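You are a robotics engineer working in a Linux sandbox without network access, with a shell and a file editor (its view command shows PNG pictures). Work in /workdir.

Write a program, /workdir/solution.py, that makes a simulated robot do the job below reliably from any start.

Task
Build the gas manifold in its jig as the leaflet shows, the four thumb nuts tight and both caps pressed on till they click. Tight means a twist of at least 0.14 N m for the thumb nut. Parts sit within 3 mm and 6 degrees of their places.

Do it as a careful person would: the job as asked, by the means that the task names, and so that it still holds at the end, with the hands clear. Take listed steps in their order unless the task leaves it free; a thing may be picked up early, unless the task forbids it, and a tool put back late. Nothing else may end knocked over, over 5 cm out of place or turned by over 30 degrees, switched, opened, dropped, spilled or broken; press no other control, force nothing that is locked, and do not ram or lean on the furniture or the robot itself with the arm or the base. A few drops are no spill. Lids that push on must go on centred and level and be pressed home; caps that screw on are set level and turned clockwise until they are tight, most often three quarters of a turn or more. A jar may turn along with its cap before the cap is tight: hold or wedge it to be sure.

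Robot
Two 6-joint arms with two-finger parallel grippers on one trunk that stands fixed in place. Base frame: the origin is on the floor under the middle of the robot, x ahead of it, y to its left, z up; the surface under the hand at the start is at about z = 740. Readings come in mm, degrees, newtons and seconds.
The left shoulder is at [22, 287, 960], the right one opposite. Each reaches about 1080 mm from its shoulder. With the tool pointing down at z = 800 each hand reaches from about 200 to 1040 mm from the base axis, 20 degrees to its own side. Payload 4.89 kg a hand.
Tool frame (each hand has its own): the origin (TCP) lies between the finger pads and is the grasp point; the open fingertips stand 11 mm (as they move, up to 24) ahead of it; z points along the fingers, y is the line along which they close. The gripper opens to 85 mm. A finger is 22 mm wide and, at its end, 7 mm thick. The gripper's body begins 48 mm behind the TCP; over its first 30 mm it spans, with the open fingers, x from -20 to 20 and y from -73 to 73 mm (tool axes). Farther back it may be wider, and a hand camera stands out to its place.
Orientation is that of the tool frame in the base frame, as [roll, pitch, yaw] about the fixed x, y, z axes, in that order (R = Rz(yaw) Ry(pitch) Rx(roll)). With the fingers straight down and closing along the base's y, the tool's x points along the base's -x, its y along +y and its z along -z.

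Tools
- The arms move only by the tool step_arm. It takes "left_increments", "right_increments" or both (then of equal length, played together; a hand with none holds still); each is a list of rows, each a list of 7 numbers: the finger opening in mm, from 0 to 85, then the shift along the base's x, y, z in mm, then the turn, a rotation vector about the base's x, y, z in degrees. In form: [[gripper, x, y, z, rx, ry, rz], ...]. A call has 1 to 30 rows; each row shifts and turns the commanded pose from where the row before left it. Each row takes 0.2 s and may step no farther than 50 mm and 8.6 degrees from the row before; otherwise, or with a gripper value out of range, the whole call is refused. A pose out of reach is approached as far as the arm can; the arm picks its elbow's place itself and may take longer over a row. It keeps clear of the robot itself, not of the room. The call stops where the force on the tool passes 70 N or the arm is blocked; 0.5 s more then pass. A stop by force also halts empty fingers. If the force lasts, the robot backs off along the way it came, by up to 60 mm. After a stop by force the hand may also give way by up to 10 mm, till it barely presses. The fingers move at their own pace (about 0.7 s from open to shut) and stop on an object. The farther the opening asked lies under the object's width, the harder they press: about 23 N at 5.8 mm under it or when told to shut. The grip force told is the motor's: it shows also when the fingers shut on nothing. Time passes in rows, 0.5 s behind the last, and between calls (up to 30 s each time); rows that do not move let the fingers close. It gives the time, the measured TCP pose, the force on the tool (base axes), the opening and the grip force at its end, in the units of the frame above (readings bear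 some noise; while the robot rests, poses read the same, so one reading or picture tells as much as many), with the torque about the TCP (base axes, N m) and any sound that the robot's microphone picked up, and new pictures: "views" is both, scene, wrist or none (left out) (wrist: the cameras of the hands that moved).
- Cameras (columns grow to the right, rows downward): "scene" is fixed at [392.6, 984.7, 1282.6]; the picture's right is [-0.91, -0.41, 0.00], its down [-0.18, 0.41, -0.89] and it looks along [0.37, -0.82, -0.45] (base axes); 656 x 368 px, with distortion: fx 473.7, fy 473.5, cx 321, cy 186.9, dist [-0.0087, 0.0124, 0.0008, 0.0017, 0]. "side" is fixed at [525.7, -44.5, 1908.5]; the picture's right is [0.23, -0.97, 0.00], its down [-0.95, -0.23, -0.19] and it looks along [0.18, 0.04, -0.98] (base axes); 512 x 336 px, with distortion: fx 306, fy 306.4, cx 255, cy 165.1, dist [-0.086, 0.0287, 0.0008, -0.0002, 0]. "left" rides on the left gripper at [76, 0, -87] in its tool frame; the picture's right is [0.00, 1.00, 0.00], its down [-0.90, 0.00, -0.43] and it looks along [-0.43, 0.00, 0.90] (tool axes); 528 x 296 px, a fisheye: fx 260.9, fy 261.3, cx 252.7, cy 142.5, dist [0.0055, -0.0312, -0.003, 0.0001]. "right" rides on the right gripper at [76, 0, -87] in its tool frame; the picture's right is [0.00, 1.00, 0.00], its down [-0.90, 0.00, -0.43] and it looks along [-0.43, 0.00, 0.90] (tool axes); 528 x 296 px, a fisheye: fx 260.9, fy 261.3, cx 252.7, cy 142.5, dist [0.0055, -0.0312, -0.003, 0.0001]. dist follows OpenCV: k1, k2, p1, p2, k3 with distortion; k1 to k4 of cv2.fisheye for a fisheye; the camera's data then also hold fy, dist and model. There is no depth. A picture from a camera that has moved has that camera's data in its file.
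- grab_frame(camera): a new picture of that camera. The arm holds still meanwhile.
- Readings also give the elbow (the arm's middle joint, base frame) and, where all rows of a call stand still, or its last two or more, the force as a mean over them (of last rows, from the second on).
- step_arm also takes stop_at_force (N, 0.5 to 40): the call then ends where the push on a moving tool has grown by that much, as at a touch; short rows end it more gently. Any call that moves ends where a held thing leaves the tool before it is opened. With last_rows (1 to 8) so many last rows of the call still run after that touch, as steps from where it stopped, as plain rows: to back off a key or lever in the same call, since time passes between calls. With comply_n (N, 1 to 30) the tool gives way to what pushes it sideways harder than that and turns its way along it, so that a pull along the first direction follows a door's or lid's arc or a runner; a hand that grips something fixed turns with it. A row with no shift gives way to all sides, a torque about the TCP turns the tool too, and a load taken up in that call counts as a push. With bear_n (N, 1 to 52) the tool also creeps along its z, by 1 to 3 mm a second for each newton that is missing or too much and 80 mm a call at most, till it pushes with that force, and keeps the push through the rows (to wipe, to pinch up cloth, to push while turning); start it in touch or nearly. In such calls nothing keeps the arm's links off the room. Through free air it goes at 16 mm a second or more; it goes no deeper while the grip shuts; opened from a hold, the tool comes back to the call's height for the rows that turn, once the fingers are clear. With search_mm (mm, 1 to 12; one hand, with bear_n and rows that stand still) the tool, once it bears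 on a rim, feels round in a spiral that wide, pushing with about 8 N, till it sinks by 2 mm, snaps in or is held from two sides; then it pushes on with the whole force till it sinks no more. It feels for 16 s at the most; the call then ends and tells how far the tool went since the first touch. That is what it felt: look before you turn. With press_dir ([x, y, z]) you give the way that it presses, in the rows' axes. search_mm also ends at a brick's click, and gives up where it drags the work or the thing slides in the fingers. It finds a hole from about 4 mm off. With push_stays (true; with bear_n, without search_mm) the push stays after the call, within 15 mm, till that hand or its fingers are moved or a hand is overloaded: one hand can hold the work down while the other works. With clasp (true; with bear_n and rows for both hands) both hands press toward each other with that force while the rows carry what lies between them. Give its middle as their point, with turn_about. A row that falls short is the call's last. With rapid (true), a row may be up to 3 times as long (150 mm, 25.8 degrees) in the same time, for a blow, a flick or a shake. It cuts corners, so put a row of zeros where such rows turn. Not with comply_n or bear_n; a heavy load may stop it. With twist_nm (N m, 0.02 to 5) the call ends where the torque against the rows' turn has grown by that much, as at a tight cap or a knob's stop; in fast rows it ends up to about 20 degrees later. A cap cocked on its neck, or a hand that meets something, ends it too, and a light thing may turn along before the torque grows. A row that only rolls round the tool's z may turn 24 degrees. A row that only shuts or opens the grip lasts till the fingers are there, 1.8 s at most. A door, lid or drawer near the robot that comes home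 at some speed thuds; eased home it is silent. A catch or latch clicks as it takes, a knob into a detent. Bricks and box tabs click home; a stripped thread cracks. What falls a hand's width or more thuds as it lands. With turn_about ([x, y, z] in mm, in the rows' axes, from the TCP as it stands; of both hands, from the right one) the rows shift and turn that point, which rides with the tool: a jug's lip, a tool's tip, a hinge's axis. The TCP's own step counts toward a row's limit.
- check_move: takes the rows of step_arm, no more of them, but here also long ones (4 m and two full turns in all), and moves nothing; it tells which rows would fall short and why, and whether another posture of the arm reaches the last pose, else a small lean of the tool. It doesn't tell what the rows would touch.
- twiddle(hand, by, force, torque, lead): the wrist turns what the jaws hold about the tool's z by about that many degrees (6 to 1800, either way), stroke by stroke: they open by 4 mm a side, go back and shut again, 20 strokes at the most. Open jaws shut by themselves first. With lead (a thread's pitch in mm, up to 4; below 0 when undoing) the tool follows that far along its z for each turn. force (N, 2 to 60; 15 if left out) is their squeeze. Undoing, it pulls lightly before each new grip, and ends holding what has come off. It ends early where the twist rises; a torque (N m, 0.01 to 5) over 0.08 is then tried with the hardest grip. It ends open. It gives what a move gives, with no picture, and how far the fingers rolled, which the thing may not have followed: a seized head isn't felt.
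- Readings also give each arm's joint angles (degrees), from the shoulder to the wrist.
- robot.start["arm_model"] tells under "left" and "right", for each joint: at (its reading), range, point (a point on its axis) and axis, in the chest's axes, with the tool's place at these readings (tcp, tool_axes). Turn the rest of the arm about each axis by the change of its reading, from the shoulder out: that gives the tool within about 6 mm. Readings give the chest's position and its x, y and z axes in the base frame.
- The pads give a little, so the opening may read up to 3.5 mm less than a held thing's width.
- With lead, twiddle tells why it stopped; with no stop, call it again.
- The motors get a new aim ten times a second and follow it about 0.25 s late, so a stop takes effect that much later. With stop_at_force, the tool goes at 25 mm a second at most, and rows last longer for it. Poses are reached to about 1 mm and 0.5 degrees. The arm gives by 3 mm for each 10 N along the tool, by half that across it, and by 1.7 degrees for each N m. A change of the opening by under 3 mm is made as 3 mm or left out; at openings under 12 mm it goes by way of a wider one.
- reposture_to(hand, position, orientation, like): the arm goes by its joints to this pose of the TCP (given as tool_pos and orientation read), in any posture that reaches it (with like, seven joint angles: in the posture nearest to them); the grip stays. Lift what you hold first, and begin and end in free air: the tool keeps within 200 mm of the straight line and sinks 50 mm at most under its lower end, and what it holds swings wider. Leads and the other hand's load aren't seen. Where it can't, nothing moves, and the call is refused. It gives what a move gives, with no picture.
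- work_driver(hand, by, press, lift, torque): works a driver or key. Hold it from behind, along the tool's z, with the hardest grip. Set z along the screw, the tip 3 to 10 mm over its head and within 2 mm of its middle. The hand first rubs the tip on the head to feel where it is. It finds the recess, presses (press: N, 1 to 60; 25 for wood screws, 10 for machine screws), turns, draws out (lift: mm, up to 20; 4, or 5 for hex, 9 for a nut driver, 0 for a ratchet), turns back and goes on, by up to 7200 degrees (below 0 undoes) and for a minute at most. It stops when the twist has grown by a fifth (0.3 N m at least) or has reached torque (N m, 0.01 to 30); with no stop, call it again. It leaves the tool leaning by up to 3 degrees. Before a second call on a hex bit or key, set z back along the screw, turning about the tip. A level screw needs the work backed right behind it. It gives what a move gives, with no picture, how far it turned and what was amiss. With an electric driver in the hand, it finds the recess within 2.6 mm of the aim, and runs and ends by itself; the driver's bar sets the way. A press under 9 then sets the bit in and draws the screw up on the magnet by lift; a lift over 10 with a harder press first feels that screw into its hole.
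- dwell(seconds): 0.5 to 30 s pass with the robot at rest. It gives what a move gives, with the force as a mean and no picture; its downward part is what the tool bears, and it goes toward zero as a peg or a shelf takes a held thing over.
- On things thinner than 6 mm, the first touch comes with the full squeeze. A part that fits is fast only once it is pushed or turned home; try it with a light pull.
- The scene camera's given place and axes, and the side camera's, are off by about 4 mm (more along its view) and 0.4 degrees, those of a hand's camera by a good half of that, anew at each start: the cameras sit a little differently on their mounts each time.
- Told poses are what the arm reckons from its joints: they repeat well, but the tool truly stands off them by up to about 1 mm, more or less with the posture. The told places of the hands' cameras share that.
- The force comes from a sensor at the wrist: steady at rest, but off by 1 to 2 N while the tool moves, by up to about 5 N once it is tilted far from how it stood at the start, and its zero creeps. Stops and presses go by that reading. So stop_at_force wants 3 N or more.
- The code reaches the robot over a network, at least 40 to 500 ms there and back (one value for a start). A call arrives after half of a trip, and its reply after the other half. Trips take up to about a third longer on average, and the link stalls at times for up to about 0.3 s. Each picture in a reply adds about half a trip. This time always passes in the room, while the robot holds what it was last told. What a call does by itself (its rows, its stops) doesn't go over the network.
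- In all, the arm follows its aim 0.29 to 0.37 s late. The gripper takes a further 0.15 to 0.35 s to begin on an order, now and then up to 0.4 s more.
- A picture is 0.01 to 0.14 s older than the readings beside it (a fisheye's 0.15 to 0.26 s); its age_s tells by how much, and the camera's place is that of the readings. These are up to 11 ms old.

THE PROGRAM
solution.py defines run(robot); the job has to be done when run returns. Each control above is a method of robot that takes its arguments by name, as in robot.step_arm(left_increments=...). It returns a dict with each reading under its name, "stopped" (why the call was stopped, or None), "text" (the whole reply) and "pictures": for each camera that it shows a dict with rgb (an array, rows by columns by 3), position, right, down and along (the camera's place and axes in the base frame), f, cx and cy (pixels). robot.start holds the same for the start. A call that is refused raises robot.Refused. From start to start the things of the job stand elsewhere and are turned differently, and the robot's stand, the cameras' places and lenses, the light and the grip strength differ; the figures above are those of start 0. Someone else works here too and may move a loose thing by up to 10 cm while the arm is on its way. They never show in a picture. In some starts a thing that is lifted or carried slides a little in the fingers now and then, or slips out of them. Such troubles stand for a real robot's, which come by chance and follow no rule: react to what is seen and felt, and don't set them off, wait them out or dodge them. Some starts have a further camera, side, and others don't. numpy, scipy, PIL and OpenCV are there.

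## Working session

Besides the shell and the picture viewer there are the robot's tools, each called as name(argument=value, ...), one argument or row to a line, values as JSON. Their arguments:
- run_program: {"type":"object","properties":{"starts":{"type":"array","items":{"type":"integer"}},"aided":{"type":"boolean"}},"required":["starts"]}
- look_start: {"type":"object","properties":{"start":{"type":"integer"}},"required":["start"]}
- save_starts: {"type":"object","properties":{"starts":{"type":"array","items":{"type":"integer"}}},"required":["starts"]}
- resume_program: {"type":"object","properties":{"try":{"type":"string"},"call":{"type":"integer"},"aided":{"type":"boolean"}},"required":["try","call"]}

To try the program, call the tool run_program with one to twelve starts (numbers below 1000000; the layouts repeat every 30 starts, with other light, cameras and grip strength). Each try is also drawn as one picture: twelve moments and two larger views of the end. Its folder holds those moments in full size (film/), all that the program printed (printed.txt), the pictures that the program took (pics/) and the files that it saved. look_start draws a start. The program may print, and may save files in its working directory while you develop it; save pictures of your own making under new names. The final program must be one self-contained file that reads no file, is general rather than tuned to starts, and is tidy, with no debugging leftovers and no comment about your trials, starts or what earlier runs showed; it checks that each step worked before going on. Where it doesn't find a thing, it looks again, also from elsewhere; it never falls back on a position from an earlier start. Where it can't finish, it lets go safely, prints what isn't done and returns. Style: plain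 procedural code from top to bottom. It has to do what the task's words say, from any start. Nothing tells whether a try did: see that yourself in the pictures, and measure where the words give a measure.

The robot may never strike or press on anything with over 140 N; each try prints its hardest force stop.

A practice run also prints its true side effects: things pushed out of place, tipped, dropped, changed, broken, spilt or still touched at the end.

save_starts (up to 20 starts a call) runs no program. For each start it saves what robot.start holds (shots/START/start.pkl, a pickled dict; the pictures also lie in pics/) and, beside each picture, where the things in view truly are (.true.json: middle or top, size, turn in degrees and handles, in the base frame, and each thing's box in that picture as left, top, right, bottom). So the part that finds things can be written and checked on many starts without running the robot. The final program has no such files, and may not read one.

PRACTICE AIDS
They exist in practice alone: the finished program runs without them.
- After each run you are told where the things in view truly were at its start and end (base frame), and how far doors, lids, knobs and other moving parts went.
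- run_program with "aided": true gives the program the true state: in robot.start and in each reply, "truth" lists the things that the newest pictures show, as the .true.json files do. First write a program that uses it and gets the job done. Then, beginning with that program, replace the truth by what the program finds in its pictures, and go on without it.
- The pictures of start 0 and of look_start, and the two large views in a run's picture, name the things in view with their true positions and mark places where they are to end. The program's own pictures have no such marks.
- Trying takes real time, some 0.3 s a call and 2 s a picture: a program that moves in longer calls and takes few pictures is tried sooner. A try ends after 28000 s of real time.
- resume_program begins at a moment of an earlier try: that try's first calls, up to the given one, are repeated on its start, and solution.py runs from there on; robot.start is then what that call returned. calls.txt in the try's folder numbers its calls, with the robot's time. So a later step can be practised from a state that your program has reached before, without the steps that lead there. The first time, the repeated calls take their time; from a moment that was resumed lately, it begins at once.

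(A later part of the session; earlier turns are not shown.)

```bash
cd /workdir; cat src/d_arms.py src/e_plan.py
```

```text
# ---------------------------------------------------------------- moving the arms

ARM_ROOT, ARM_LENGTH, ARM_SIDE, WRIST_LINK, WRIST = np.array([60, 420, 0]), 817.2, 134.0, 100.0, 242.0
DOWN = np.diag([-1.0, 1.0, -1.0])
WRIST_BALL = 60 * unit(np.array([(0, 0, -1), (1, 0, -1), (-1, 0, -1), (0, 1, -1), (0, -1, -1), (1, 0, 0)], float))
WIDE_OPEN, GAP = 70, 9


def posture(arm, tools):
    """For tool poses: the reach to spare, the last joint's angle, the wrist's joints and the arm's heading."""
    mirror = np.array([1, arm["side"], 1])
    root = world["chest"] + ARM_ROOT * mirror
    x, z = tools[..., :3, 0] * mirror, tools[..., :3, 2] * mirror
    wrist = (tools[..., :3, 3] - root) * mirror - WRIST * z
    heading = np.arctan2(wrist[..., 1], wrist[..., 0]) + np.arcsin(ARM_SIDE / np.hypot(wrist[..., 0], wrist[..., 1]))
    ahead = np.stack([np.cos(heading), np.sin(heading), 0 * heading], -1)
    aside = np.cross(UP, ahead)
    link = unit(np.cross(z, aside))
    joint = wrist - WRIST_LINK * link
    spare = ARM_LENGTH - np.hypot((joint * ahead).sum(-1), joint[..., 2])
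    roll = np.degrees(np.arctan2((np.cross(link, x) * z).sum(-1), -(link * x).sum(-1)))
    return spare, arm["side"] * roll, np.stack([wrist, joint, joint + 127 * aside], -2) * mirror + root, ahead * mirror


def attitude(tool):
    """A tool pose as x, y, z, tilt about x, tilt about y and yaw: a form that can be interpolated."""
    tilt = swing(-UP, tool[:3, 2])
    level = turn(-tilt) @ tool[:3, :3]
    return np.r_[tool[:3, 3], tilt[:2], np.degrees(np.arctan2(-level[0, 1], level[1, 1]))]


def tools_at(attitudes):
    tilts = Rotation.from_rotvec(attitudes[:, 3:] * (1, 1, 0), degrees=True)
    yaws = Rotation.from_rotvec(attitudes[:, 3:] * UP, degrees=True)
    tools = np.tile(np.eye(4), (len(attitudes), 1, 1))
    tools[:, :3, :3], tools[:, :3, 3] = (tilts * yaws).as_matrix() @ DOWN, attitudes[:, :3]
    return tools


def hand_at(position, yaw=0, pitch=0):
    return pose(position, turn(yaw * UP) @ turn(-pitch * Y) @ DOWN)


def intrusion(heights, tools, points):
    """How deep points of the tool frame lie under a height map at the most, for each tool pose."""
    placed = points @ np.swapaxes(tools[:, :3, :3], 1, 2) + tools[:, None, :3, 3]
    return (heights_at(heights, placed) - placed[..., 2]).max(1)


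def wrist_intrusion(heights, arm, tools):
    placed = posture(arm, tools)[2][:, :, None] + WRIST_BALL
    return (heights_at(heights, placed) - placed[..., 2]).max((1, 2))


def read(reply):
    """Takes over a reply's readings, in the frame that both arms agree on."""
    for arm in world["arms"]:
        name = arm["name"]
        rotation = Rotation.from_euler("xyz", reply[name + "_orientation"], degrees=True).as_matrix()
        arm["tool"] = pose(np.array(reply[name + "_tool_pos"]) + arm["offset"], rotation)
        arm["opening"] = float(np.clip(reply[name + "_opening"], 0, 85))
        if arm["load"]:
            arm["load"]["pose"] = arm["tool"] @ arm["hold"]
    return reply


def step(arm, shifts, **options):
    """Plays rows of shifts and turns, and notices when the hand has lost its load."""
    rows = [[float(arm["grip"]), *map(float, shift)] for shift in shifts]
    reply = read(world["robot"].step_arm(**{arm["name"] + "_increments": rows}, **options))
    if arm["load"] and (arm["opening"] < arm["width"] / 2 or "held t" in (reply["stopped"] or "")):
        thing, arm["load"] = arm["load"], None
        forget(thing)
        raise RuntimeError(f"the {thing['kind']} slipped out of the fingers")
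    return reply


def set_grip(arm, opening):
    arm["grip"] = opening
    step(arm, np.zeros((1, 6)))


def follow(arm, route, stride=45.0):
    """Goes through these attitudes, starting and ending gently."""
    legs = np.diff(route, axis=0)
    efforts = np.maximum(np.linalg.norm(legs[:, :3], axis=1) / stride,
                         (np.linalg.norm(legs[:, 3:5], axis=1) + np.abs(legs[:, 5])) / 8)
    marks = np.r_[0, np.cumsum(efforts + 1e-6)]
    stages = np.linspace(0, marks[-1], int(marks[-1] // 27) + 2)
    for start, end in zip(stages, stages[1:]):
        count = int(np.ceil(end - start + 0.9)) + (end - start > 1)
        speeds = np.minimum(np.minimum(np.arange(count) + 1, count - np.arange(count)), 3)
        at = start + (end - start) * np.r_[0, np.cumsum(speeds), speeds.sum()] / speeds.sum()
        tools = tools_at(np.stack([np.interp(at, marks, column) for column in route.T], 1))
        turns = turn_vector(tools[1:, :3, :3] @ np.swapaxes(tools[:-1, :3, :3], 1, 2))
        stopped = step(arm, np.c_[np.diff(tools[:, :3, 3], axis=0), turns])["stopped"]
        if stopped:
            raise RuntimeError(f"the {arm['name']} arm {stopped}")


def ends(arm, goal):
    """The attitudes of the tool and of the goal, with the yaw between them that the last joint can make."""
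    start, end = attitude(arm["tool"]), attitude(goal)
    rolled = posture(arm, goal)[1] - posture(arm, arm["tool"])[1]
    end[5] += 360 * round((rolled - (end[5] - start[5])) / 360)
    return np.array([start, end])


def move(arm, goal, stride=20.0):
    follow(arm, ends(arm, goal), stride)


def settle(arm, goal):
    """Corrects the pose till the readings agree with the goal."""
    for _ in range(4):
        if distance(arm["tool"][:2, 3], goal[:2, 3]) < 0.3 and abs(arm["tool"][2, 3] - goal[2, 3]) < 1.5 and \
                np.linalg.norm(turn_vector(goal[:3, :3] @ arm["tool"][:3, :3].T)) < 0.5:
            return
        move(arm, goal)


def within_reach(arm, route):
    spare, _, _, ahead = posture(arm, tools_at(route))
    return route - np.c_[ahead, 0 * ahead] * np.maximum(4 - spare, 0)[:, None] * 1.1


def travel(arm, goal, margin=8.0):
    """Takes the hand over all that is in the way to the goal, or to where it is clear above the goal."""
    wide = obstacles(arm["load"])[2]
    openings = {round(arm["opening"])} if arm["load"] else {round(arm["opening"]), round(arm["grip"])}
    points = [gripper(opening)[piece] for opening in openings for piece in ("tips", "bulk")]
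    points = np.vstack(points + ([apply(arm["hold"], PARTS[arm["load"]["kind"]]["body"]["points"])]
                                 if arm["load"] else []))
    start, end = within_reach(arm, ends(arm, goal))
    span, turning = distance(start[:2], end[:2]), distance(start[3:], end[3:])
    share = np.linspace(0, 1, int(span / 10 + turning / 3) + 2)[:, None]
    above = margin + ((18 if arm["load"] else 45) - margin) * ramp(span + turning, 40, 120)
    routes = []
    for shift, twist in ((share, share), (ramp(share, 0, 0.5), ramp(share, 0.5, 1)),
                         (ramp(share, 0.5, 1), ramp(share, 0, 0.5))):
        route = within_reach(arm, start + (end - start) * np.c_[shift, shift, shift, twist, twist, twist])
        tools = tools_at(route)
        floor = route[:, 2] + np.maximum(intrusion(wide, tools, points), wrist_intrusion(wide, arm, tools))
        heights = ndimage.maximum_filter1d(floor, 5, mode="nearest") + above
        heights = (heights - 0.6 * (span + turning) * np.abs(share - share.T)).max(1)
        route[:, 2] = np.maximum(route[:, 2], heights)
        routes.append((route[:, 2].max() + 25 * (shift is not share), within_reach(arm, route), floor[-1]))
    _, route, floor = min(routes, key=lambda option: option[0])
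    stride = 32.0 if arm["load"] else 45.0
    if route[0, 2] > start[2] + 2:
        grip, arm["grip"] = arm["grip"], arm["grip"] if arm["load"] else min(arm["grip"], arm["opening"])
        move(arm, tools_at(route[:1])[0], 20.0)
        arm["grip"] = grip
    end[2] = max(end[2], floor + margin)
    route[0] = ends(arm, goal)[0]
    follow(arm, route, stride)
    if route[-1, 2] > end[2] + 2:
        move(arm, tools_at(within_reach(arm, end[None]))[0], stride)


def feel(arm, shift, force=4.0, stride=1.5):
    """Shifts the tool slowly, and tells whether it met something on the way."""
    count = int(np.ceil(np.linalg.norm(shift) / stride))
    for done in range(0, count, 30):
        if step(arm, [np.r_[shift / count, 0, 0, 0]] * min(30, count - done), stop_at_force=force)["stopped"]:
            return True
    return False


def descend(arm, goal, above, beyond, force=4.0):
    """Lines up a little above the goal and feels down to it. Gives the height that is left."""
    way = unit(UP - goal[:3, 1] * goal[2, 1])

    def left():
        return (arm["tool"][2, 3] - goal[2, 3]) / way[2]

    move(arm, shifted(goal, max(left(), above) * way))
    if left() > above + 1 and feel(arm, (above - left()) * way, 8.0, 4.0):
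        return left()
    settle(arm, shifted(goal, above * way))
    feel(arm, -(left() + beyond) * way, force)
    return left()


def press(arm, force, search):
    """Presses down, feeling round for the way in. Tells whether something snapped home."""
    reply = step(arm, np.zeros((3, 6)), bear_n=force, search_mm=search, press_dir=[0, 0, -1])
    return any(sound in str(reply.get("heard")) for sound in ("snap", "click"))


def park(arm):
    place = world["chest"] + (520, 520 * arm["side"], 40)
    if distance(arm["tool"][:3, 3], place) > 20:
        arm["grip"] = arm["grip"] if arm["load"] else 85
        travel(arm, hand_at(place))


def use(arm):
    """Gets the other arm out of this one's way."""
    for other in world["arms"]:
        if other is not arm:
            park(other)
    return arm


# ---------------------------------------------------------------- choosing grips

def hand_poses(arm, its, where, maps, drop=0.0):
    """The cost of each of a part's grips in each of its turns, for the part in this pose."""
    tools = where @ its["turns"][:, None] @ its["tools"]
    spare, roll, _, _ = posture(arm, tools)
    tilt, slope = angle(tools[..., :3, 2], -UP), np.degrees(np.arcsin(np.minimum(np.abs(tools[..., 2, 1]), 1)))
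    costs = (tilt / 35) ** 2 + (slope / 10) ** 2 + 1.5 * ramp(-spare, -40, -10) + 0.4 * (roll / 120) ** 2
    costs[(spare < 9) | (np.abs(roll) > 166) | (tilt > 72) | (slope > 32)] = np.inf
    close, near, wide = maps
    for width in set(its["widths"]):
        index = np.isfinite(costs) & (its["widths"] == width)
        if index.any():
            shut, opened = gripper(round(width)), gripper(round(width + GAP * (width > 0)))
            tips = np.vstack([shut["tips"], opened["tips"]])
            depth, brush = (intrusion(heights, tools[index], tips) for heights in (close, near))
            bulk = np.maximum(intrusion(near, tools[index], opened["bulk"]), wrist_intrusion(wide, arm, tools[index]))
            clear = (depth < drop - 0.5) & (bulk < drop - 3)
            costs[index] += np.where(clear, 0.15 * np.maximum(depth + 1, 0) + 1.5 * (brush > depth + 1) * (brush > 0)
                                     + ramp(bulk, -12, -3), np.inf)
    return costs


def seat_pose(seat, jig):
    """Where the seat's part goes. What sits on a valve follows that valve's place in its pocket."""
    under = [other["shift"] for other in world["seats"]
             if other["kind"] == "valve" != seat["kind"] != "pipe" and other["place"][1] == seat["place"][1]]
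    return jig @ pose(seat["place"] + sum(under, np.zeros(3)))


def transfer(arm, thing, picks, places, where):
    """The best way for this arm to take the thing and bring it to a pose, given the costs at both ends."""
    its = PARTS[thing["kind"]]
    totals = its["costs"] + picks.min(0) + places.min(0)
    index = totals.argmin()
    start = thing["pose"] @ its["turns"][picks[:, index].argmin()]
    return {"cost": totals[index], "arm": arm, "thing": thing, "grip": its["grips"][index], "start": start,
            "pick": start @ its["tools"][index], "turn": its["turns"][places[:, index].argmin()], "goal": where}


def pick_costs(arm, thing, maps):
    """Costs of the grips on the thing as it lies; those near to how the hand stands now come cheaper."""
    its = PARTS[thing["kind"]]
    tools = thing["pose"] @ its["turns"][:, None] @ its["tools"]
    away = np.linalg.norm(tools[..., :2, 3] - arm["tool"][:2, 3], axis=-1) + \
        angle(tools[..., :3, 0], arm["tool"][:3, 0]) + angle(tools[..., :3, 2], arm["tool"][:3, 2])
    missed = [2.0 * (np.abs(tools - tool)[..., :3, :] < (0.2, 0.2, 0.2, 6)).all((-1, -2)) for tool in world["missed"]]
    return hand_poses(arm, its, thing["pose"], maps) + ramp(away, 0, 60) + sum(missed)


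def cheapest(plans):
    return min([plan for plan in plans if np.isfinite(plan["cost"])], key=lambda plan: plan["cost"], default=None)


def lying_at(kind, way, yaw, spot, lean=(0, 0, 0)):
    """The pose of a part that touches the table, with its middle over the spot."""
    rotation = turn(yaw * UP) @ turn(swing(way["down"], -UP)) @ turn(lean)
    middle = rotation @ PARTS[kind]["body"]["middle"]
    return pose((*(spot - middle[:2]), TABLE - lowest(kind, rotation)), rotation)


def plan_relay(thing, seat, picks, maps):
    """The best way to put a thing down on a free spot, from where it can go on to its seat more easily."""
    kind, its = thing["kind"], PARTS[thing["kind"]]
    now, righting = nearest_rest(kind, thing["pose"])
    rank = now["rank"] + (np.linalg.norm(righting) > 15)
    goal, here = seat_pose(seat, world["jig"]), thing["pose"][:2, 3]
    seating = [hand_poses(arm, its, goal, maps, its["drop"]).min(0) + its["costs"] for arm in world["arms"]]
    taken = grown(maps[2] > TABLE, 10) | grown(~world["top"], 45)
    spots = np.mgrid[650:1030:22, -400:600:40].reshape(2, -1).T
    middle = goal[:2, 3] if kind == "pipe" or rank else world["chest"][:2] + (690, 0)
    spots = spots[np.argsort(np.linalg.norm(spots - middle, axis=1) + 0.5 * np.linalg.norm(spots - here, axis=1))]
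    plans, tried = [], []
    for spot in spots[~heights_at(taken, spots)]:
        poses = [(way, yaw, lying_at(kind, way, yaw, spot)) for way in its["rests"] if way["rank"] < max(rank, 1)
                 for yaw in range(0, 360 if way["down"][2] > -0.99 else its["symmetry"], 30)]
        poses = [option for option in poses if not heights_at(taken, apply(option[2], its["body"]["skin"])).any()]
        if not poses or any(distance(spot, other) < 60 for other in tried):
            continue
        tried.append(spot)
        for way, yaw, lying in poses:
            onward = min((hand_poses(arm, its, lying, maps).min(0) + costs).min()
                         for arm, costs in zip(world["arms"], seating))
            if rank:
                onward = min(onward, 12 + 10 * way["rank"])
            for lean in way["leans"] if np.isfinite(onward) else ():
                release = lying_at(kind, way, yaw, spot, lean)
                for arm, costs in picks:
                    plan = transfer(arm, thing, costs, hand_poses(arm, its, release, maps, 2.0), release)
                    plans.append(dict(plan, cost=plan["cost"] + onward + np.linalg.norm(lean) / 10, lying=lying))
        if len(tried) >= (2 if cheapest(plans) else 10):
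            break
    return cheapest(plans)


def plan_for(seat):
    """The best next move towards filling the seat: straight there if possible, else by way of the table."""
    its, goal, options = PARTS[seat["kind"]], seat_pose(seat, world["jig"]), []
    for thing in loose(seat["kind"]):
        maps = obstacles(thing)
        picks = [(arm, pick_costs(arm, thing, maps)) for arm in world["arms"]]
        picks = [(arm, costs) for arm, costs in picks if np.isfinite(costs).any()]
        direct = cheapest([transfer(arm, thing, costs, hand_poses(arm, its, goal, maps, its["drop"]), goal)
                           for arm, costs in picks])
        if picks:
            rank = not on_jig(thing), not just_seen(thing), direct["cost"] if direct else np.inf
            options.append((rank, thing, picks, maps, direct))
    easy = [option for option in options if option[0][2] < 9]
    for _, thing, picks, maps, direct in sorted(options, key=lambda option: option[0]):
        if direct and direct["cost"] < 9:
            return direct
        if on_jig(thing) or not easy:
            relay = plan_relay(thing, seat, picks, maps)
            plan = cheapest([plan for plan in (direct, relay and dict(relay, cost=relay["cost"] + 3)) if plan])
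            if plan:
                return plan
    return None


def plan_tool(its, where, without=None, drop=0.0):
    """The arm and the tool pose for working on something that stays where it is."""
    maps, plans = obstacles(without), []
    for arm in world["arms"]:
        tools = where @ its["turns"][:, None] @ its["tools"]
        away = np.linalg.norm(tools[..., :2, 3] - arm["tool"][:2, 3], axis=-1) + \
            angle(tools[..., :3, 0], arm["tool"][:3, 0])
        costs = hand_poses(arm, its, where, maps, drop) + its["costs"] + ramp(away, 0, 300)
        plans.append({"cost": costs.min(), "arm": arm, "tool": tools.reshape(-1, 4, 4)[costs.argmin()]})
    plan = cheapest(plans)
    if not plan:
        raise RuntimeError("no arm can get there")
    return use(plan["arm"]), plan["tool"]
```

```bash
cd /workdir; cat src/f_job.py src/z_dev.py src/y_notight.py src/y_survey.py
```

```text
# ---------------------------------------------------------------- keeping track of the parts

def loose(kind=None):
    return [thing for thing in world["things"] if thing["seat"] is None and kind in (None, thing["kind"])
            and not any(thing is arm["load"] for arm in world["arms"])]


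def others(thing):
    return [other for other in world["things"] if other is not thing]


def forget(thing):
    world["things"], world["lost_at"] = others(thing), thing["pose"][:3, 3]
    if thing["seat"]:
        thing["seat"]["thing"] = None


def on_jig(thing):
    middle = apply(inverse(world["jig"]) @ thing["pose"], PARTS[thing["kind"]]["body"]["middle"])
    return abs(middle[0]) < 65 and -222 < middle[1] < 197


def just_seen(thing):
    return thing["found_with"] is world["last_view"]


def look(arm):
    view = make_view(arm, world["robot"].grab_frame(camera=arm["name"])["pictures"][arm["name"]])
    if "tray" in world:
        mark_parts(view)
    world["last_view"] = view
    return view


def views_from(arm, tools):
    use(arm)["grip"] = 85
    views = []
    for tool in tools:
        travel(arm, tool)
        views.append(look(arm))
    return views


def survey(attempt):
    """Pictures of the whole table; each further attempt takes them from other places."""
    views, shift = [], 45 * np.array([np.sin(2.2 * attempt), np.sin(1.3 * attempt), -(attempt % 2)])
    for arm, ys in zip(world["arms"], ((140, 350, 560), (-70, -250, -430))):
        places = [(690, y, 980) for y in ys] + [(850, y, 980) for y in ys[::-1]]
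        views += views_from(arm, [hand_at(place + shift, 20 * np.sin(3 * attempt)) for place in places])
    return views


def update(views):
    """Forgets the loose parts that these views should show but don't, and adds what is new."""
    for thing in loose():
        mask_things(views, others(thing), PARTS[thing["kind"]]["paint"])
        near = [view for view in best_views(views, thing["pose"][:3, 3]) if pixel_size(view, thing["pose"][:3, 3]) < 2]
        score, shown = overlap(thing["kind"], thing["pose"], near) if near else (1, 0)
        if shown > 0.6 and score < 0.4:
            forget(thing)
    find_things(views)


def look_round(point):
    """Three pictures from different sides of a point."""
    arm = world["arms"][int(point[1] < 0)]
    heading = np.degrees(np.arctan2(*posture(arm, hand_at(point))[3][1::-1]))
    tools = [hand_at((*point[:2], TABLE + 150), heading + yaw) for yaw in (-100, 0, 100)]
    tools.sort(key=lambda tool: abs(posture(arm, tool)[1] - np.sign(posture(arm, arm["tool"])[1] + 0.1) * 180))
    update(views_from(arm, tools))
    for thing in filter(just_seen, loose()):
        thing["checked"] = True


def search(kind):
    """Looks for a part that is missing or can't be had: where it was, at doubtful parts, all over the table."""
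    doubtful = [thing for thing in loose() if not thing.get("checked") and (thing["kind"] == kind or (
        PARTS[thing["kind"]]["paint"] == PARTS[kind]["paint"] and (thing["score"] < 0.72 or surplus(thing["kind"]) > 0)))]
    if kind != "pipe" and (world["lost_at"] is not None or doubtful):
        if world["lost_at"] is None:
            forget(min(doubtful, key=lambda thing: thing["score"]))
        look_round(world["lost_at"])
    else:
        world["surveys"] += 1
        views = survey(world["surveys"])
        for thing in loose():
            forget(thing)
        find_things(views)
    world["lost_at"] = None


def get_bearings():
    """Finds the jig, calibrates both cameras on it, and finds all else on the table."""
    views = []
    for attempt in range(3):
        views += survey(attempt)
        if find_jig(views):
            break
    else:
        raise RuntimeError("the jig wasn't found")
    for arm in world["arms"][::-1]:
        place = apply(world["jig"], (-30, 130 * arm["side"] - 20, 140))
        views += views_from(arm, [hand_at(place, yaw * arm["side"], pitch)
                                  for yaw, pitch in ((90, -30), (0, 30), (-110, 0), (0, 0), (110, 0))])
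    calibrate(views)
    for attempt in range(3, 6):
        if map_table(views):
            break
        views += survey(attempt)
    else:
        raise RuntimeError("the tray or the leaflet wasn't found")
    for view in views:
        mark_parts(view)
    find_things(views)
    world["last_view"] = None


def jig_in(view):
    """The jig's pose as this one view has it, which takes out the arm's error in this posture."""
    mask_things([view], world["things"])
    return fit(JIG, world["jig"], [view], (1.5, 1.5, 1, 0, 0, 0.1), (3, 2, 1.2, 0.8))


# ---------------------------------------------------------------- handling the parts

def inspect(plan):
    """Looks at the plan's thing from two places over it, and works out anew what it is and how it lies."""
    arm, thing = use(plan["arm"]), plan["thing"]
    aside = plan["pick"][:3, 1] * (1, 1, 0)
    aside *= -np.sign(aside @ posture(arm, plan["pick"])[3] + 1e-6)
    arm["grip"], views = WIDE_OPEN, []
    for shift in (85 * UP + 55 * aside, 38 * UP):
        travel(arm, shifted(plan["pick"], shift))
        views.append(look(arm))
    forget(thing)
    if thing["kind"] == "pipe":
        mask_things(views, world["things"])
        thing = best_fit([(0, "pipe", thing["pose"])], views, (8, 5, 3, 1.5))
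        world["things"] += [thing] if thing["score"] > 0.55 else []
    update(views)


def grasp(plan):
    """Takes the thing, and notes how it sits in the hand once the pads have centred it."""
    arm, thing, grip = plan["arm"], plan["thing"], plan["grip"]
    set_grip(arm, grip["width"] + GAP)
    left = descend(arm, plan["pick"], 10.0, 0.0, 6.0)
    if left < 3:
        set_grip(arm, 0)
    if left >= 3 or not -4 < arm["opening"] - grip["width"] < 2.5:
        world["missed"].append(plan["pick"])
        set_grip(arm, grip["width"] + GAP)
        raise RuntimeError(f"the fingers didn't get hold of the {thing['kind']}")
    hold = inverse(arm["tool"]) @ plan["start"]
    centre = apply(hold, grip["centre"])
    hold = turned_about(hold, swing(hold[:3, :3] @ grip["tool"][:3, 1], Y), centre)
    arm.update(load=thing, hold=shifted(hold, -centre * Y), width=grip["width"])


def let_go(arm):
    """Opens the fingers a little, and draws them up off the part."""
    thing, arm["load"] = arm["load"], None
    set_grip(arm, arm["width"] + GAP)
    way = unit(UP - arm["tool"][:3, 1] * arm["tool"][2, 1])
    move(arm, tools_at(within_reach(arm, attitude(shifted(arm["tool"], 30 * way))[None]))[0])
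    return thing


def put_down(plan):
    arm = plan["arm"]
    goal = plan["goal"] @ plan["turn"] @ inverse(arm["hold"])
    travel(arm, goal)
    descend(arm, goal, 6.0, 6.0)
    let_go(arm)["pose"] = plan["lying"]


def set_aside(arm, seat):
    """Puts the load down on the table, to take it afresh."""
    thing = arm["load"]
    its = PARTS[thing["kind"]]
    costs = np.full((len(its["turns"]), len(its["grips"])), np.inf)
    costs[0, np.abs(its["tools"] - inverse(arm["hold"])).sum((1, 2)).argmin()] = 0
    plan = plan_relay(thing, seat, [(arm, costs)], obstacles(thing))
    if plan:
        put_down(plan)
    else:
        feel(arm, (TABLE - arm["tool"][2, 3]) * UP)
        forget(let_go(arm))


def insert(plan, seat):
    """Feels the load into its seat and lets go of it there."""
    arm, its = plan["arm"], PARTS[seat["kind"]]
    snapped = False
    for search_width in (3, 5):
        goal = plan["goal"] @ plan["turn"] @ inverse(arm["hold"])
        travel(arm, shifted(goal, (its["entry"] + 8) * UP))
        view = look(arm)
        jig = jig_in(view)
        check_hold(arm, view)
        goal = seat_pose(seat, jig) @ plan["turn"] @ inverse(arm["hold"])
        left = descend(arm, goal, its["entry"] + 3, 2.0)
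        if left > its["drop"] + 1 or seat["kind"] not in ("valve", "seal", "pipe", "saddle"):
            snapped = press(arm, its["push"], search_width)
            left = arm["tool"][2, 3] - goal[2, 3]
        if snapped or -5 < left < its["drop"] + 2.5:
            break
        move(arm, shifted(arm["tool"], (its["entry"] + 8 - left) * UP))
    else:
        raise RuntimeError(f"the {seat['kind']} didn't go into its seat")
    seat.update(thing=let_go(arm), snapped=snapped)
    seat["thing"].update(seat=seat, pose=seat_pose(seat, world["jig"]))
    return arm


def check_hold(arm, view):
    pass


def shows_seated(arm, seat):
    """Whether a picture shows the seat's part in its place. A valve's place in its pocket is noted."""
    its, thing = PARTS[seat["kind"]], seat["thing"]
    arm["grip"] = WIDE_OPEN
    travel(arm, shifted(arm["tool"], 15 * UP))
    view = look(arm)
    jig = jig_in(view)
    mask_things([view], others(thing), its["paint"])
    meant = seat_pose(seat, jig)
    seen = fit(its["body"], meant, [view], (2, 2, 0.2, 0.3, 0.3, 1.5), (4, 2.5, 1.5, 1), its["paint"])
    error = inverse(meant) @ seen
    score = overlap(seat["kind"], seen, [view])[0]
    if seat["kind"] == "valve":
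        seat["shift"] = np.clip(error[:3, 3], -0.6, 0.6) * (1, 1, 0)
    return score > 0.6 and np.linalg.norm(error[:3, 3]) < 2.2 and np.linalg.norm(turn_vector(error[:3, :3])) < 4


def height_error(seat, point, force=5.0):
    """Touches a point of the seat's part with the shut fingers. Gives how much too high it stands."""
    arm, goal = plan_tool(PROBE, seat_pose(seat, world["jig"]) @ pose(point), drop=1.5)
    arm["grip"] = 0
    travel(arm, shifted(goal, 14 * UP))
    goal = shifted(goal, (jig_in(look(arm)) - world["jig"])[:3, 3])
    left = descend(arm, goal, 6.0, 4.0, force)
    move(arm, shifted(arm["tool"], 12 * UP))
    return left


def tighten(seat):
    """Screws a nut down till the twist rises to the torque."""
    arm, goal = plan_tool(TWIST, seat_pose(seat, world["jig"]), seat["thing"])
    arm["grip"] = 22 + GAP + 2
    travel(arm, shifted(goal, 20 * UP))
    goal = shifted(goal, (jig_in(look(arm)) - world["jig"])[:3, 3])
    if descend(arm, goal, 12.0, 0.0, 6.0) > 3:
        return False
    turned, stops = 0.0, 0
    while stops < 2 and turned < 360 * (THREAD_LENGTH / THREAD_LEAD + 3):
        settle(arm, shifted(goal, -min(turned / 360 * THREAD_LEAD, THREAD_LENGTH) * UP))
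        reply = read(world["robot"].twiddle(hand=arm["name"], by=720, lead=THREAD_LEAD, torque=TIGHT))
        turned += abs(reply["fingers rolled"])
        stops = stops + 1 if "torque" in (reply["stopped"] or "") else 0
    move(arm, shifted(arm["tool"], 25 * UP))
    return stops == 2


def finish(arm, seat):
    """Does what is left to do once a part is in its seat, and tells whether all is well."""
    kind = seat["kind"]
    if kind in ("valve", "seal"):
        return shows_seated(arm, seat)
    if kind == "pipe":
        return all(abs(height_error(seat, (0, y, 23), 8.0)) < 2.5 for y in (75, -75))
    if kind == "saddle":
        return abs(height_error(seat, (0, 0, 23), 8.0)) < 2.3
    if kind == "nut":
        return tighten(seat) and abs(height_error(seat, (0, 0, 35)) + THREAD_LENGTH) < 2.3
    top = (0, 0, PARTS[kind]["body"]["skin"][:, 2].max())
    return abs(height_error(seat, top, 5.0 if seat["snapped"] else 30.0)) < 2.3


def advance(seat):
    """Makes one move towards filling the seat."""
    plan = plan_for(seat)
    if not plan:
        return search(seat["kind"])
    arm, thing = plan["arm"], plan["thing"]
    if not (just_seen(thing) and world["last_view"]["arm"] is arm
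            and distance(plan["pick"][:2, 3], arm["tool"][:2, 3]) < 25
            and np.linalg.norm(turn_vector(plan["pick"][:3, :3] @ arm["tool"][:3, :3].T)) < 25):
        return inspect(plan)
    world["last_view"] = None
    grasp(plan)
    if "lying" in plan:
        return put_down(plan)
    if not finish(insert(plan, seat), seat):
        forget(seat["thing"])
        raise RuntimeError(f"the {seat['kind']} doesn't sit right")
    seat["done"] = True
    print(f"{seat['kind']} at {seat['place'][1]:.0f} mm: done")


def recover(seat):
    """After a mishap: puts down what the hands hold, and lifts them clear."""
    for arm in world["arms"]:
        if arm["load"]:
            set_aside(arm, seat)
        if arm["tool"][2, 3] < TABLE + 120:
            move(arm, tools_at(within_reach(arm, attitude(shifted(arm["tool"], 30 * UP))[None]))[0])


def run(robot):
    world.clear()
    world.update(robot=robot, things=[], seats=make_seats(), missed=[], lost_at=None, last_view=None, surveys=0,
                 chest=np.array(robot.start["chest position"], float), fixed=np.full(MAP_SIZE, TABLE, np.float32),
                 arms=[{"name": name, "side": side, "offset": np.zeros(3), "bias": np.zeros(3), "mount": np.eye(4),
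                        "table": None, "grip": 85, "load": None} for name, side in (("left", 1), ("right", -1))])
    read(robot.start)
    get_bearings()
    for seat in world["seats"]:
        troubled = False
        for _ in range(30):
            try:
                if troubled:
                    recover(seat)
                troubled = False
                advance(seat)
            except (RuntimeError, robot.Refused) as trouble:
                print(trouble)
                troubled = True
            if seat["done"]:
                break
        else:
            break
    for arm in world["arms"]:
        park(arm)
    print("not done:", [seat["kind"] for seat in world["seats"] if not seat["done"]])


# ---------------------------------------------------------------- DEV ONLY
import pickle, time, traceback
np.set_printoptions(precision=1, suppress=True, linewidth=200)
DEV = {"calls": [], "clock": 0, "truth": [], "pics": 0, "log": None}
NAME={'manifold pipe':'pipe','stud valve':'valve','spigot seal':'seal','pipe saddle':'saddle','thumb nut':'nut','test point cap':'test point cap','inlet dust cap':'inlet cap'}
def log(*a):
    if DEV["log"] is None: DEV["log"] = open(DEV.get("logname", "log.txt"), "w")
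    print(f"[{DEV['clock']:.0f} c{len(DEV['calls'])} p{DEV['pics']}]", *a, file=DEV["log"], flush=True)
class Rec:
    def __init__(s, robot):
        s.r = robot; s.start = robot.start; s.Refused = robot.Refused
        s.f = None if DEV.get("replay") else open("rec.pkl", "wb")
        if s.f: pickle.dump({k: v for k, v in robot.start.items() if k != "pictures"}, s.f)
    def __getattr__(s, name):
        def call(**k):
            r = getattr(s.r, name)(**k)
            DEV["calls"].append(name); DEV["clock"] = r.get("clock", DEV["clock"])
            if name == "grab_frame": DEV["pics"] += 1; DEV["truth"] = r.get("truth") or []
            if s.f:
                q = {a: b for a, b in r.items() if a not in ("text", "pictures", "truth") or (a == "truth" and name == "grab_frame")}
                q["pictures"] = {c: dict(p, rgb=cv2.imencode(".png", p["rgb"])[1]) for c, p in (r.get("pictures") or {}).items()}
                pickle.dump((name, k, q), s.f); s.f.flush()
            if name == "twiddle" or "bear_n" in k or (r.get("stopped") and "changed by as much" not in r["stopped"]) or r.get("heard"):
                log("   ", name, (r.get("stopped") or "")[:75], {a: b for a, b in r.items() if a in ("heard", "fingers rolled") or "went since" in a})
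            return r
        return call
def bbc(kind, where):
    s = PARTS[kind]["body"]["skin"]; return apply(where, (s.min(0) + s.max(0)) / 2)
def vs(thing, where=None):
    where = thing["pose"] if where is None else where
    c = bbc(thing["kind"], where); t = f"{thing['kind']} {c.round()} tilt {angle(where[:3, 2], UP):.0f} s{thing['score']:.2f}"
    T = [u for u in DEV["truth"] if NAME.get(u["name"]) == thing["kind"]]
    if T:
        u = min(T, key=lambda u: distance(u["centre"], c))
        if distance(u["centre"], c) < 35: t += f" true-est {u['centre'] - c} tilt {u['tilt']}"
    return t
def wrap(name, before=None, after=None):
    f = globals()[name]
    def g(*a, **k):
        if before: before(*a, **k)
        r = f(*a, **k)
        if after: after(r, *a, **k)
        return r
    globals()[name] = g
def hand(arm, tool):
    a = attitude(tool); return f"{arm['name'][0]} {a[:3].round()} tilt {angle(tool[:3,2],-UP):.0f} cam {tool[2,0]*-1:.1f} yaw {a[5]:.0f}"
def _plan(p, seat):
    if not p: return log("plan: none for", seat["kind"], [vs(t) for t in loose(seat["kind"])])
    log("plan", "relay" if "lying" in p else "direct", f"{p['cost']:.1f}", vs(p["thing"]), "|", hand(p["arm"], p["pick"]), "->", hand(p["arm"], p["goal"] @ p["turn"] @ p["grip"]["tool"]))
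wrap("plan_for", after=_plan)
def _found(r, views):
    for t in world["things"]:
        if not t.get("logged"):
            t["logged"] = 1
            if len(views) < 20 or t["score"] < 0.7: log("  found", vs(t), f"shown {t['shown']:.2f}")
    if len(views) > 5: log("things", len(world["things"]), sorted(t["kind"] for t in world["things"]) == sorted(s["kind"] for s in world["seats"]))
wrap("find_things", after=_found)
wrap("calibrate", after=lambda r, v: log("jig", world["jig"][:3, 3], [(a["mount"][:3, 3], a["offset"]) for a in world["arms"]]))
wrap("descend", after=lambda r, arm, goal, *a, **k: log(f"  descend left {r:.1f} lateral", (arm["tool"] - goal)[:2, 3]))
wrap("grasp", after=lambda r, p: log(f"  grasp opening {p['arm']['opening']:.1f}"))
wrap("jig_in", after=lambda r, v: DEV.update(jig=(r - world["jig"])[:3, 3]))
def _hold(r, arm, view):
    t = arm["load"]; its = PARTS[t["kind"]]
    mask_things([view], others(t), its["paint"])
    w = fit(its["body"], t["pose"], [view], (2, .1, 2, .1, 5, .1), (4, 2.5, 1.5, 1), its["paint"], axes=arm["tool"][:3, :3])
    e = inverse(arm["tool"]) @ w; m = its["body"]["middle"]
    log("  hover jig", DEV["jig"], vs(t), "| fit", apply(e, m) - apply(arm["hold"], m), turn_vector(e[:3, :3] @ arm["hold"][:3, :3].T), np.array(overlap(t["kind"], w, [view]))*10)
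wrap("check_hold", after=_hold)
wrap("shows_seated", after=lambda r, arm, seat: log("  seated", r, seat["shift"], vs(seat["thing"])))
wrap("search", before=lambda k: log("search", k, world["lost_at"]))
_print = print
def print(*a, **k):
    if "file" in k: return _print(*a, **k)
    log("##", *a)
    if not str(a[0]).endswith("done"): _print(f"{DEV['clock']:.0f}", str(a)[:150])
_run = run
def run(robot):
    t = time.time()
    try: _run(Rec(robot))
    except Exception: log(traceback.format_exc()); _print(traceback.format_exc()[-600:])
    _print(f"sim {DEV['clock']:.0f} s, real {time.time() - t:.0f} s, cpu {time.process_time():.0f}, pics {DEV['pics']}")

_finish0 = finish
def finish(arm, seat):
    if seat["kind"] == "nut":
        log("  nut height", height_error(seat, (0, 0, 35)))
        return True
    return _finish0(arm, seat)

_gb = get_bearings
def get_bearings():
    _gb(); raise SystemError("survey only")
traceback.format_exc = lambda: ""
```

```bash
cd /workdir; cat tmp/rp.py; echo ------; cat tmp/kt.py; echo ------; cat tmp/cover.py; for d in runs/015_* runs/016_*; do echo $d $(grep -m1 "things" $d/log.txt | cut -c1-100); done
```

```text
"""offline helpers on rec.pkl"""
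import pickle,sys,os,time
src=''.join(open('/workdir/src/'+f).read() for f in sorted(os.listdir('/workdir/src')) if f[0] in 'abcdef' and f.endswith('.py'))
exec(src)
np.set_printoptions(precision=2,suppress=True,linewidth=200)
NAME={'manifold pipe':'pipe','stud valve':'valve','spigot seal':'seal','pipe saddle':'saddle','thumb nut':'nut','test point cap':'test point cap','inlet dust cap':'inlet cap'}
def records(run):
    f=open(f'/workdir/runs/{run}/rec.pkl','rb'); out=[pickle.load(f)]
    while True:
        try: out.append(pickle.load(f))
        except Exception: break
    return out
def fresh(start):
    world.clear()
    world.update(robot=None, things=[], seats=make_seats(), missed=[], lost_at=None, last_view=None, surveys=0,
                 chest=np.array(start["chest position"], float), fixed=np.full(MAP_SIZE, TABLE, np.float32),
                 arms=[{"name": name, "side": side, "offset": np.zeros(3), "bias": np.zeros(3), "mount": np.eye(4), "table": None,
                        "grip": 85, "load": None} for name, side in (("left", 1), ("right", -1))])
    read(start)
def frames(R): return [None]+[i for i in range(1,len(R)) if R[i][0]=='grab_frame']
def getview(R,i):
    name,k,r=R[i]; read(next(q[2] for q in R[i:0:-1] if 'left_orientation' in q[2])); arm=world['arms'][k['camera']=='right']
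    p=dict(r['pictures'][arm['name']]); p['rgb']=cv2.imdecode(p['rgb'],1)
    v=make_view(arm,p); v['rgb']=p['rgb']; v['truth']=r.get('truth')
    if 'tray' in world and 'top' in world: mark_parts(v)
    world['last_view']=v
    return v
def overlay(v,items=(),s=2):
    im=cv2.resize(v['rgb'][:,:,::-1].copy(),None,fx=s,fy=s,interpolation=cv2.INTER_CUBIC)
    for body,where,col in items:
        pts,_=visible_edges(body,apply(inverse(where),v['pose'][:3,3]),False)
        for q in project(v,apply(where,pts)):
            if abs(q).max()<2000: cv2.circle(im,tuple(np.round(((q+.5)*s-.5)*8).astype(int)),5,col,-1,cv2.LINE_AA,3)
    return im
def sheet(ims,cols=2,out='/workdir/tmp/a.png'):
    ims=list(ims)
    H=max(i.shape[0] for i in ims);W=max(i.shape[1] for i in ims)
    ims=[cv2.copyMakeBorder(i,0,H-i.shape[0],0,W-i.shape[1],cv2.BORDER_CONSTANT) for i in ims]
    while len(ims)%cols: ims.append(ims[0]*0)
    cv2.imwrite(out,np.vstack([np.hstack(ims[i:i+cols]) for i in range(0,len(ims),cols)]))
def setup(run):
    R=records(run); fresh(R[0]); F=frames(R)
    V=[getview(R,F[i]) for i in range(1,23)]
    find_jig(V[:12]); calibrate(V); map_table(V)
    return R,F,V
------
import sys,os
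exec(open('vt.py').read().split("if __name__")[0])
class Fake:
    class Refused(Exception): pass
    def __init__(s): s.p={'left':hand_at((520,520,1000)),'right':hand_at((520,-520,1000))}; s.o={'left':85,'right':85}; s.t=0; s.w=0; s.low=99; s.spare=99; s.roll=0
    def rep(s,**k):
        r={'stopped':None,**k}
        for a in world['arms']:
            n=a['name']; r[n+'_tool_pos']=s.p[n][:3,3]-a['offset']; r[n+'_orientation']=Rotation.from_matrix(s.p[n][:3,:3]).as_euler('xyz',degrees=True); r[n+'_opening']=s.o[n]
        return r
    def step_arm(s,**k):
        n='left' if 'left_increments' in k else 'right'; rows=np.array(k[n+'_increments']); a=world['arms'][n=='right']
        assert 1<=len(rows)<=30 and np.linalg.norm(rows[:,1:4],axis=1).max()<=50 and np.linalg.norm(rows[:,4:],axis=1).max()<=8.6,rows
        for w in rows:
            q=posture(a,s.p[n])[1]
            s.p[n]=pose(s.p[n][:3,3]+w[1:4],turn(w[4:])@s.p[n][:3,:3]); sp,ro=posture(a,s.p[n])[:2]; s.spare=min(s.spare,sp); s.roll=max(s.roll,abs(ro)); assert abs(ro-q)<30
        s.o[n]=max(rows[-1,0],s.w if rows[-1,0]==0 else 0); s.t+=.2*len(rows)+.75
        if 'bear_n' in k: s.t+=5
        return s.rep()
    def twiddle(s,**k): return s.rep(**{'stopped':'torque','fingers rolled':720})
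def hand(arm, tool):
    a = attitude(tool); return f"{arm['name'][0]} t{angle(tool[:3,2],-UP):.0f} y{a[5]:.0f}"
def look(arm):
    F.t+=.5; v={'arm':arm}; world['last_view']=v; return v
def inspect(plan):
    arm=use(plan['arm']); arm['grip']=WIDE_OPEN; N['inspect']+=1
    for h in(85,38): travel(arm,shifted(plan['pick'],h*UP)); v=look(arm)
    plan['thing']['found_with']=v
jig_in=lambda v:world['jig']
shows_seated=lambda a,s:True
_g=grasp
def grasp(p):
    F.w=p['grip']['width']; _g(p); N['grasp']+=1
    if 'lying' in p or p['cost']>4 or V: print('    ','relay' if 'lying' in p else 'direct',p['thing']['kind'],bbc(p['thing']['kind'],p['start']).round(),f"{p['cost']:.1f}",hand(p['arm'],p['pick']),'->',p['goal'][:3,3].round(),hand(p['arm'],p['goal']@p['turn']@p['grip']['tool']))
_h=height_error
def height_error(seat,*a):
    F.w=0; _h(seat,*a); return -THREAD_LENGTH*(seat['kind']=='nut')
def search(kind): raise KeyError(kind)
_print=print
def print(*a,**k):
    if not str(a[0]).endswith('done'): _print(*a,**k)
def setup(i):
    f=f'w{i}.pkl'
    if not os.path.exists(f):
        S,C,T=load(i); find_jig(S); calibrate(S+C); map_table(S+C)
        for v in S+C: mark_parts(v)
        find_things(S+C)
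        for t in world['things']: t['found_with']={}
        pickle.dump(world,open(f,'wb'))
    world.clear(); world.update(pickle.load(open(f,'rb'))); world.update(seats=make_seats(),missed=[],lost_at=None,last_view=None,chest=np.array([0,0,960.]))
def play(seats):
    global F,N
    F=world['robot']=Fake(); read(F.rep()); N={'inspect':0,'grasp':0}; t=time.time()
    for seat in seats:
        try:
            for k in range(12):
                advance(seat)
                if seat['done']: break
            else: print('   LOOP',seat['kind'])
        except (KeyError,RuntimeError) as e: print('   FAIL',seat['kind'],seat['place'],repr(e),[bbc(t['kind'],t['pose']).round() for t in loose(seat['kind'])])
    print(f'  {N} sim {F.t:.0f} cpu {time.time()-t:.0f} spare {F.spare:.1f} roll {F.roll:.0f}',flush=True)
V=os.environ.get('V')
if __name__=='__main__':
  for i in map(int,sys.argv[1:]):
    setup(i); print(i,world['jig'][:2,3].round()); play(world['seats'])
------
exec(open('kt.py').read().split("if __name__=='__main__':\n  for i in map(int,sys.argv[1:]):\n    setup")[0])
setup(int(sys.argv[1])); F=world['robot']=Fake(); read(F.rep())
world['things']=[]; maps=obstacles(); print('leaflet',world['leaflet'][:2,3])
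for kind in sys.argv[2:]:
    its=PARTS[kind]
    for way in its['rests'][:1 if not os.environ.get('ALL') else 9]:
        print(kind,way['down'])
        for x in (1100,1080,1060,1040,1020,1000,980):
            row=''
            for y in range(600,-501,-100):
                n=0;m=0
                for yaw in range(0,360,20):
                    w=lying_at(kind,way,yaw,np.array([x,y]))
                    if (heights_at(maps[2],apply(w,its['body']['skin']))>TABLE).any(): continue
                    m+=1; n+=not any(np.isfinite(hand_poses(a,its,w,maps)).any() for a in world['arms'])
                row+=f'{n:4d}' if m>9 else '   -'
            print(x,row)
runs/015_start12 [89 c47 p22] things 19 True
runs/015_start14 [90 c47 p22] things 19 True
runs/015_start15 [95 c47 p22] things 19 True
runs/015_start16 [92 c47 p22] things 19 True
runs/015_start17 [92 c47 p22] things 19 True
runs/015_start19 [92 c47 p22] things 19 True
runs/015_start2 [92 c47 p22] things 19 True
runs/015_start3 [88 c47 p22] things 19 True
runs/015_start4 [93 c47 p22] things 19 True
runs/015_start5 [103 c47 p22] things 19 True
runs/015_start7 [87 c47 p22] things 19 True
runs/015_start8 [93 c47 p22] things 19 True
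runs/016_start21 [88 c47 p22] things 19 True
runs/016_start22 [91 c47 p22] things 19 True
runs/016_start23 [99 c47 p22] things 19 True
runs/016_start25 [92 c47 p22] things 19 True
runs/016_start27 [88 c47 p22] things 19 True
runs/016_start29 [102 c47 p22] things 19 True
```

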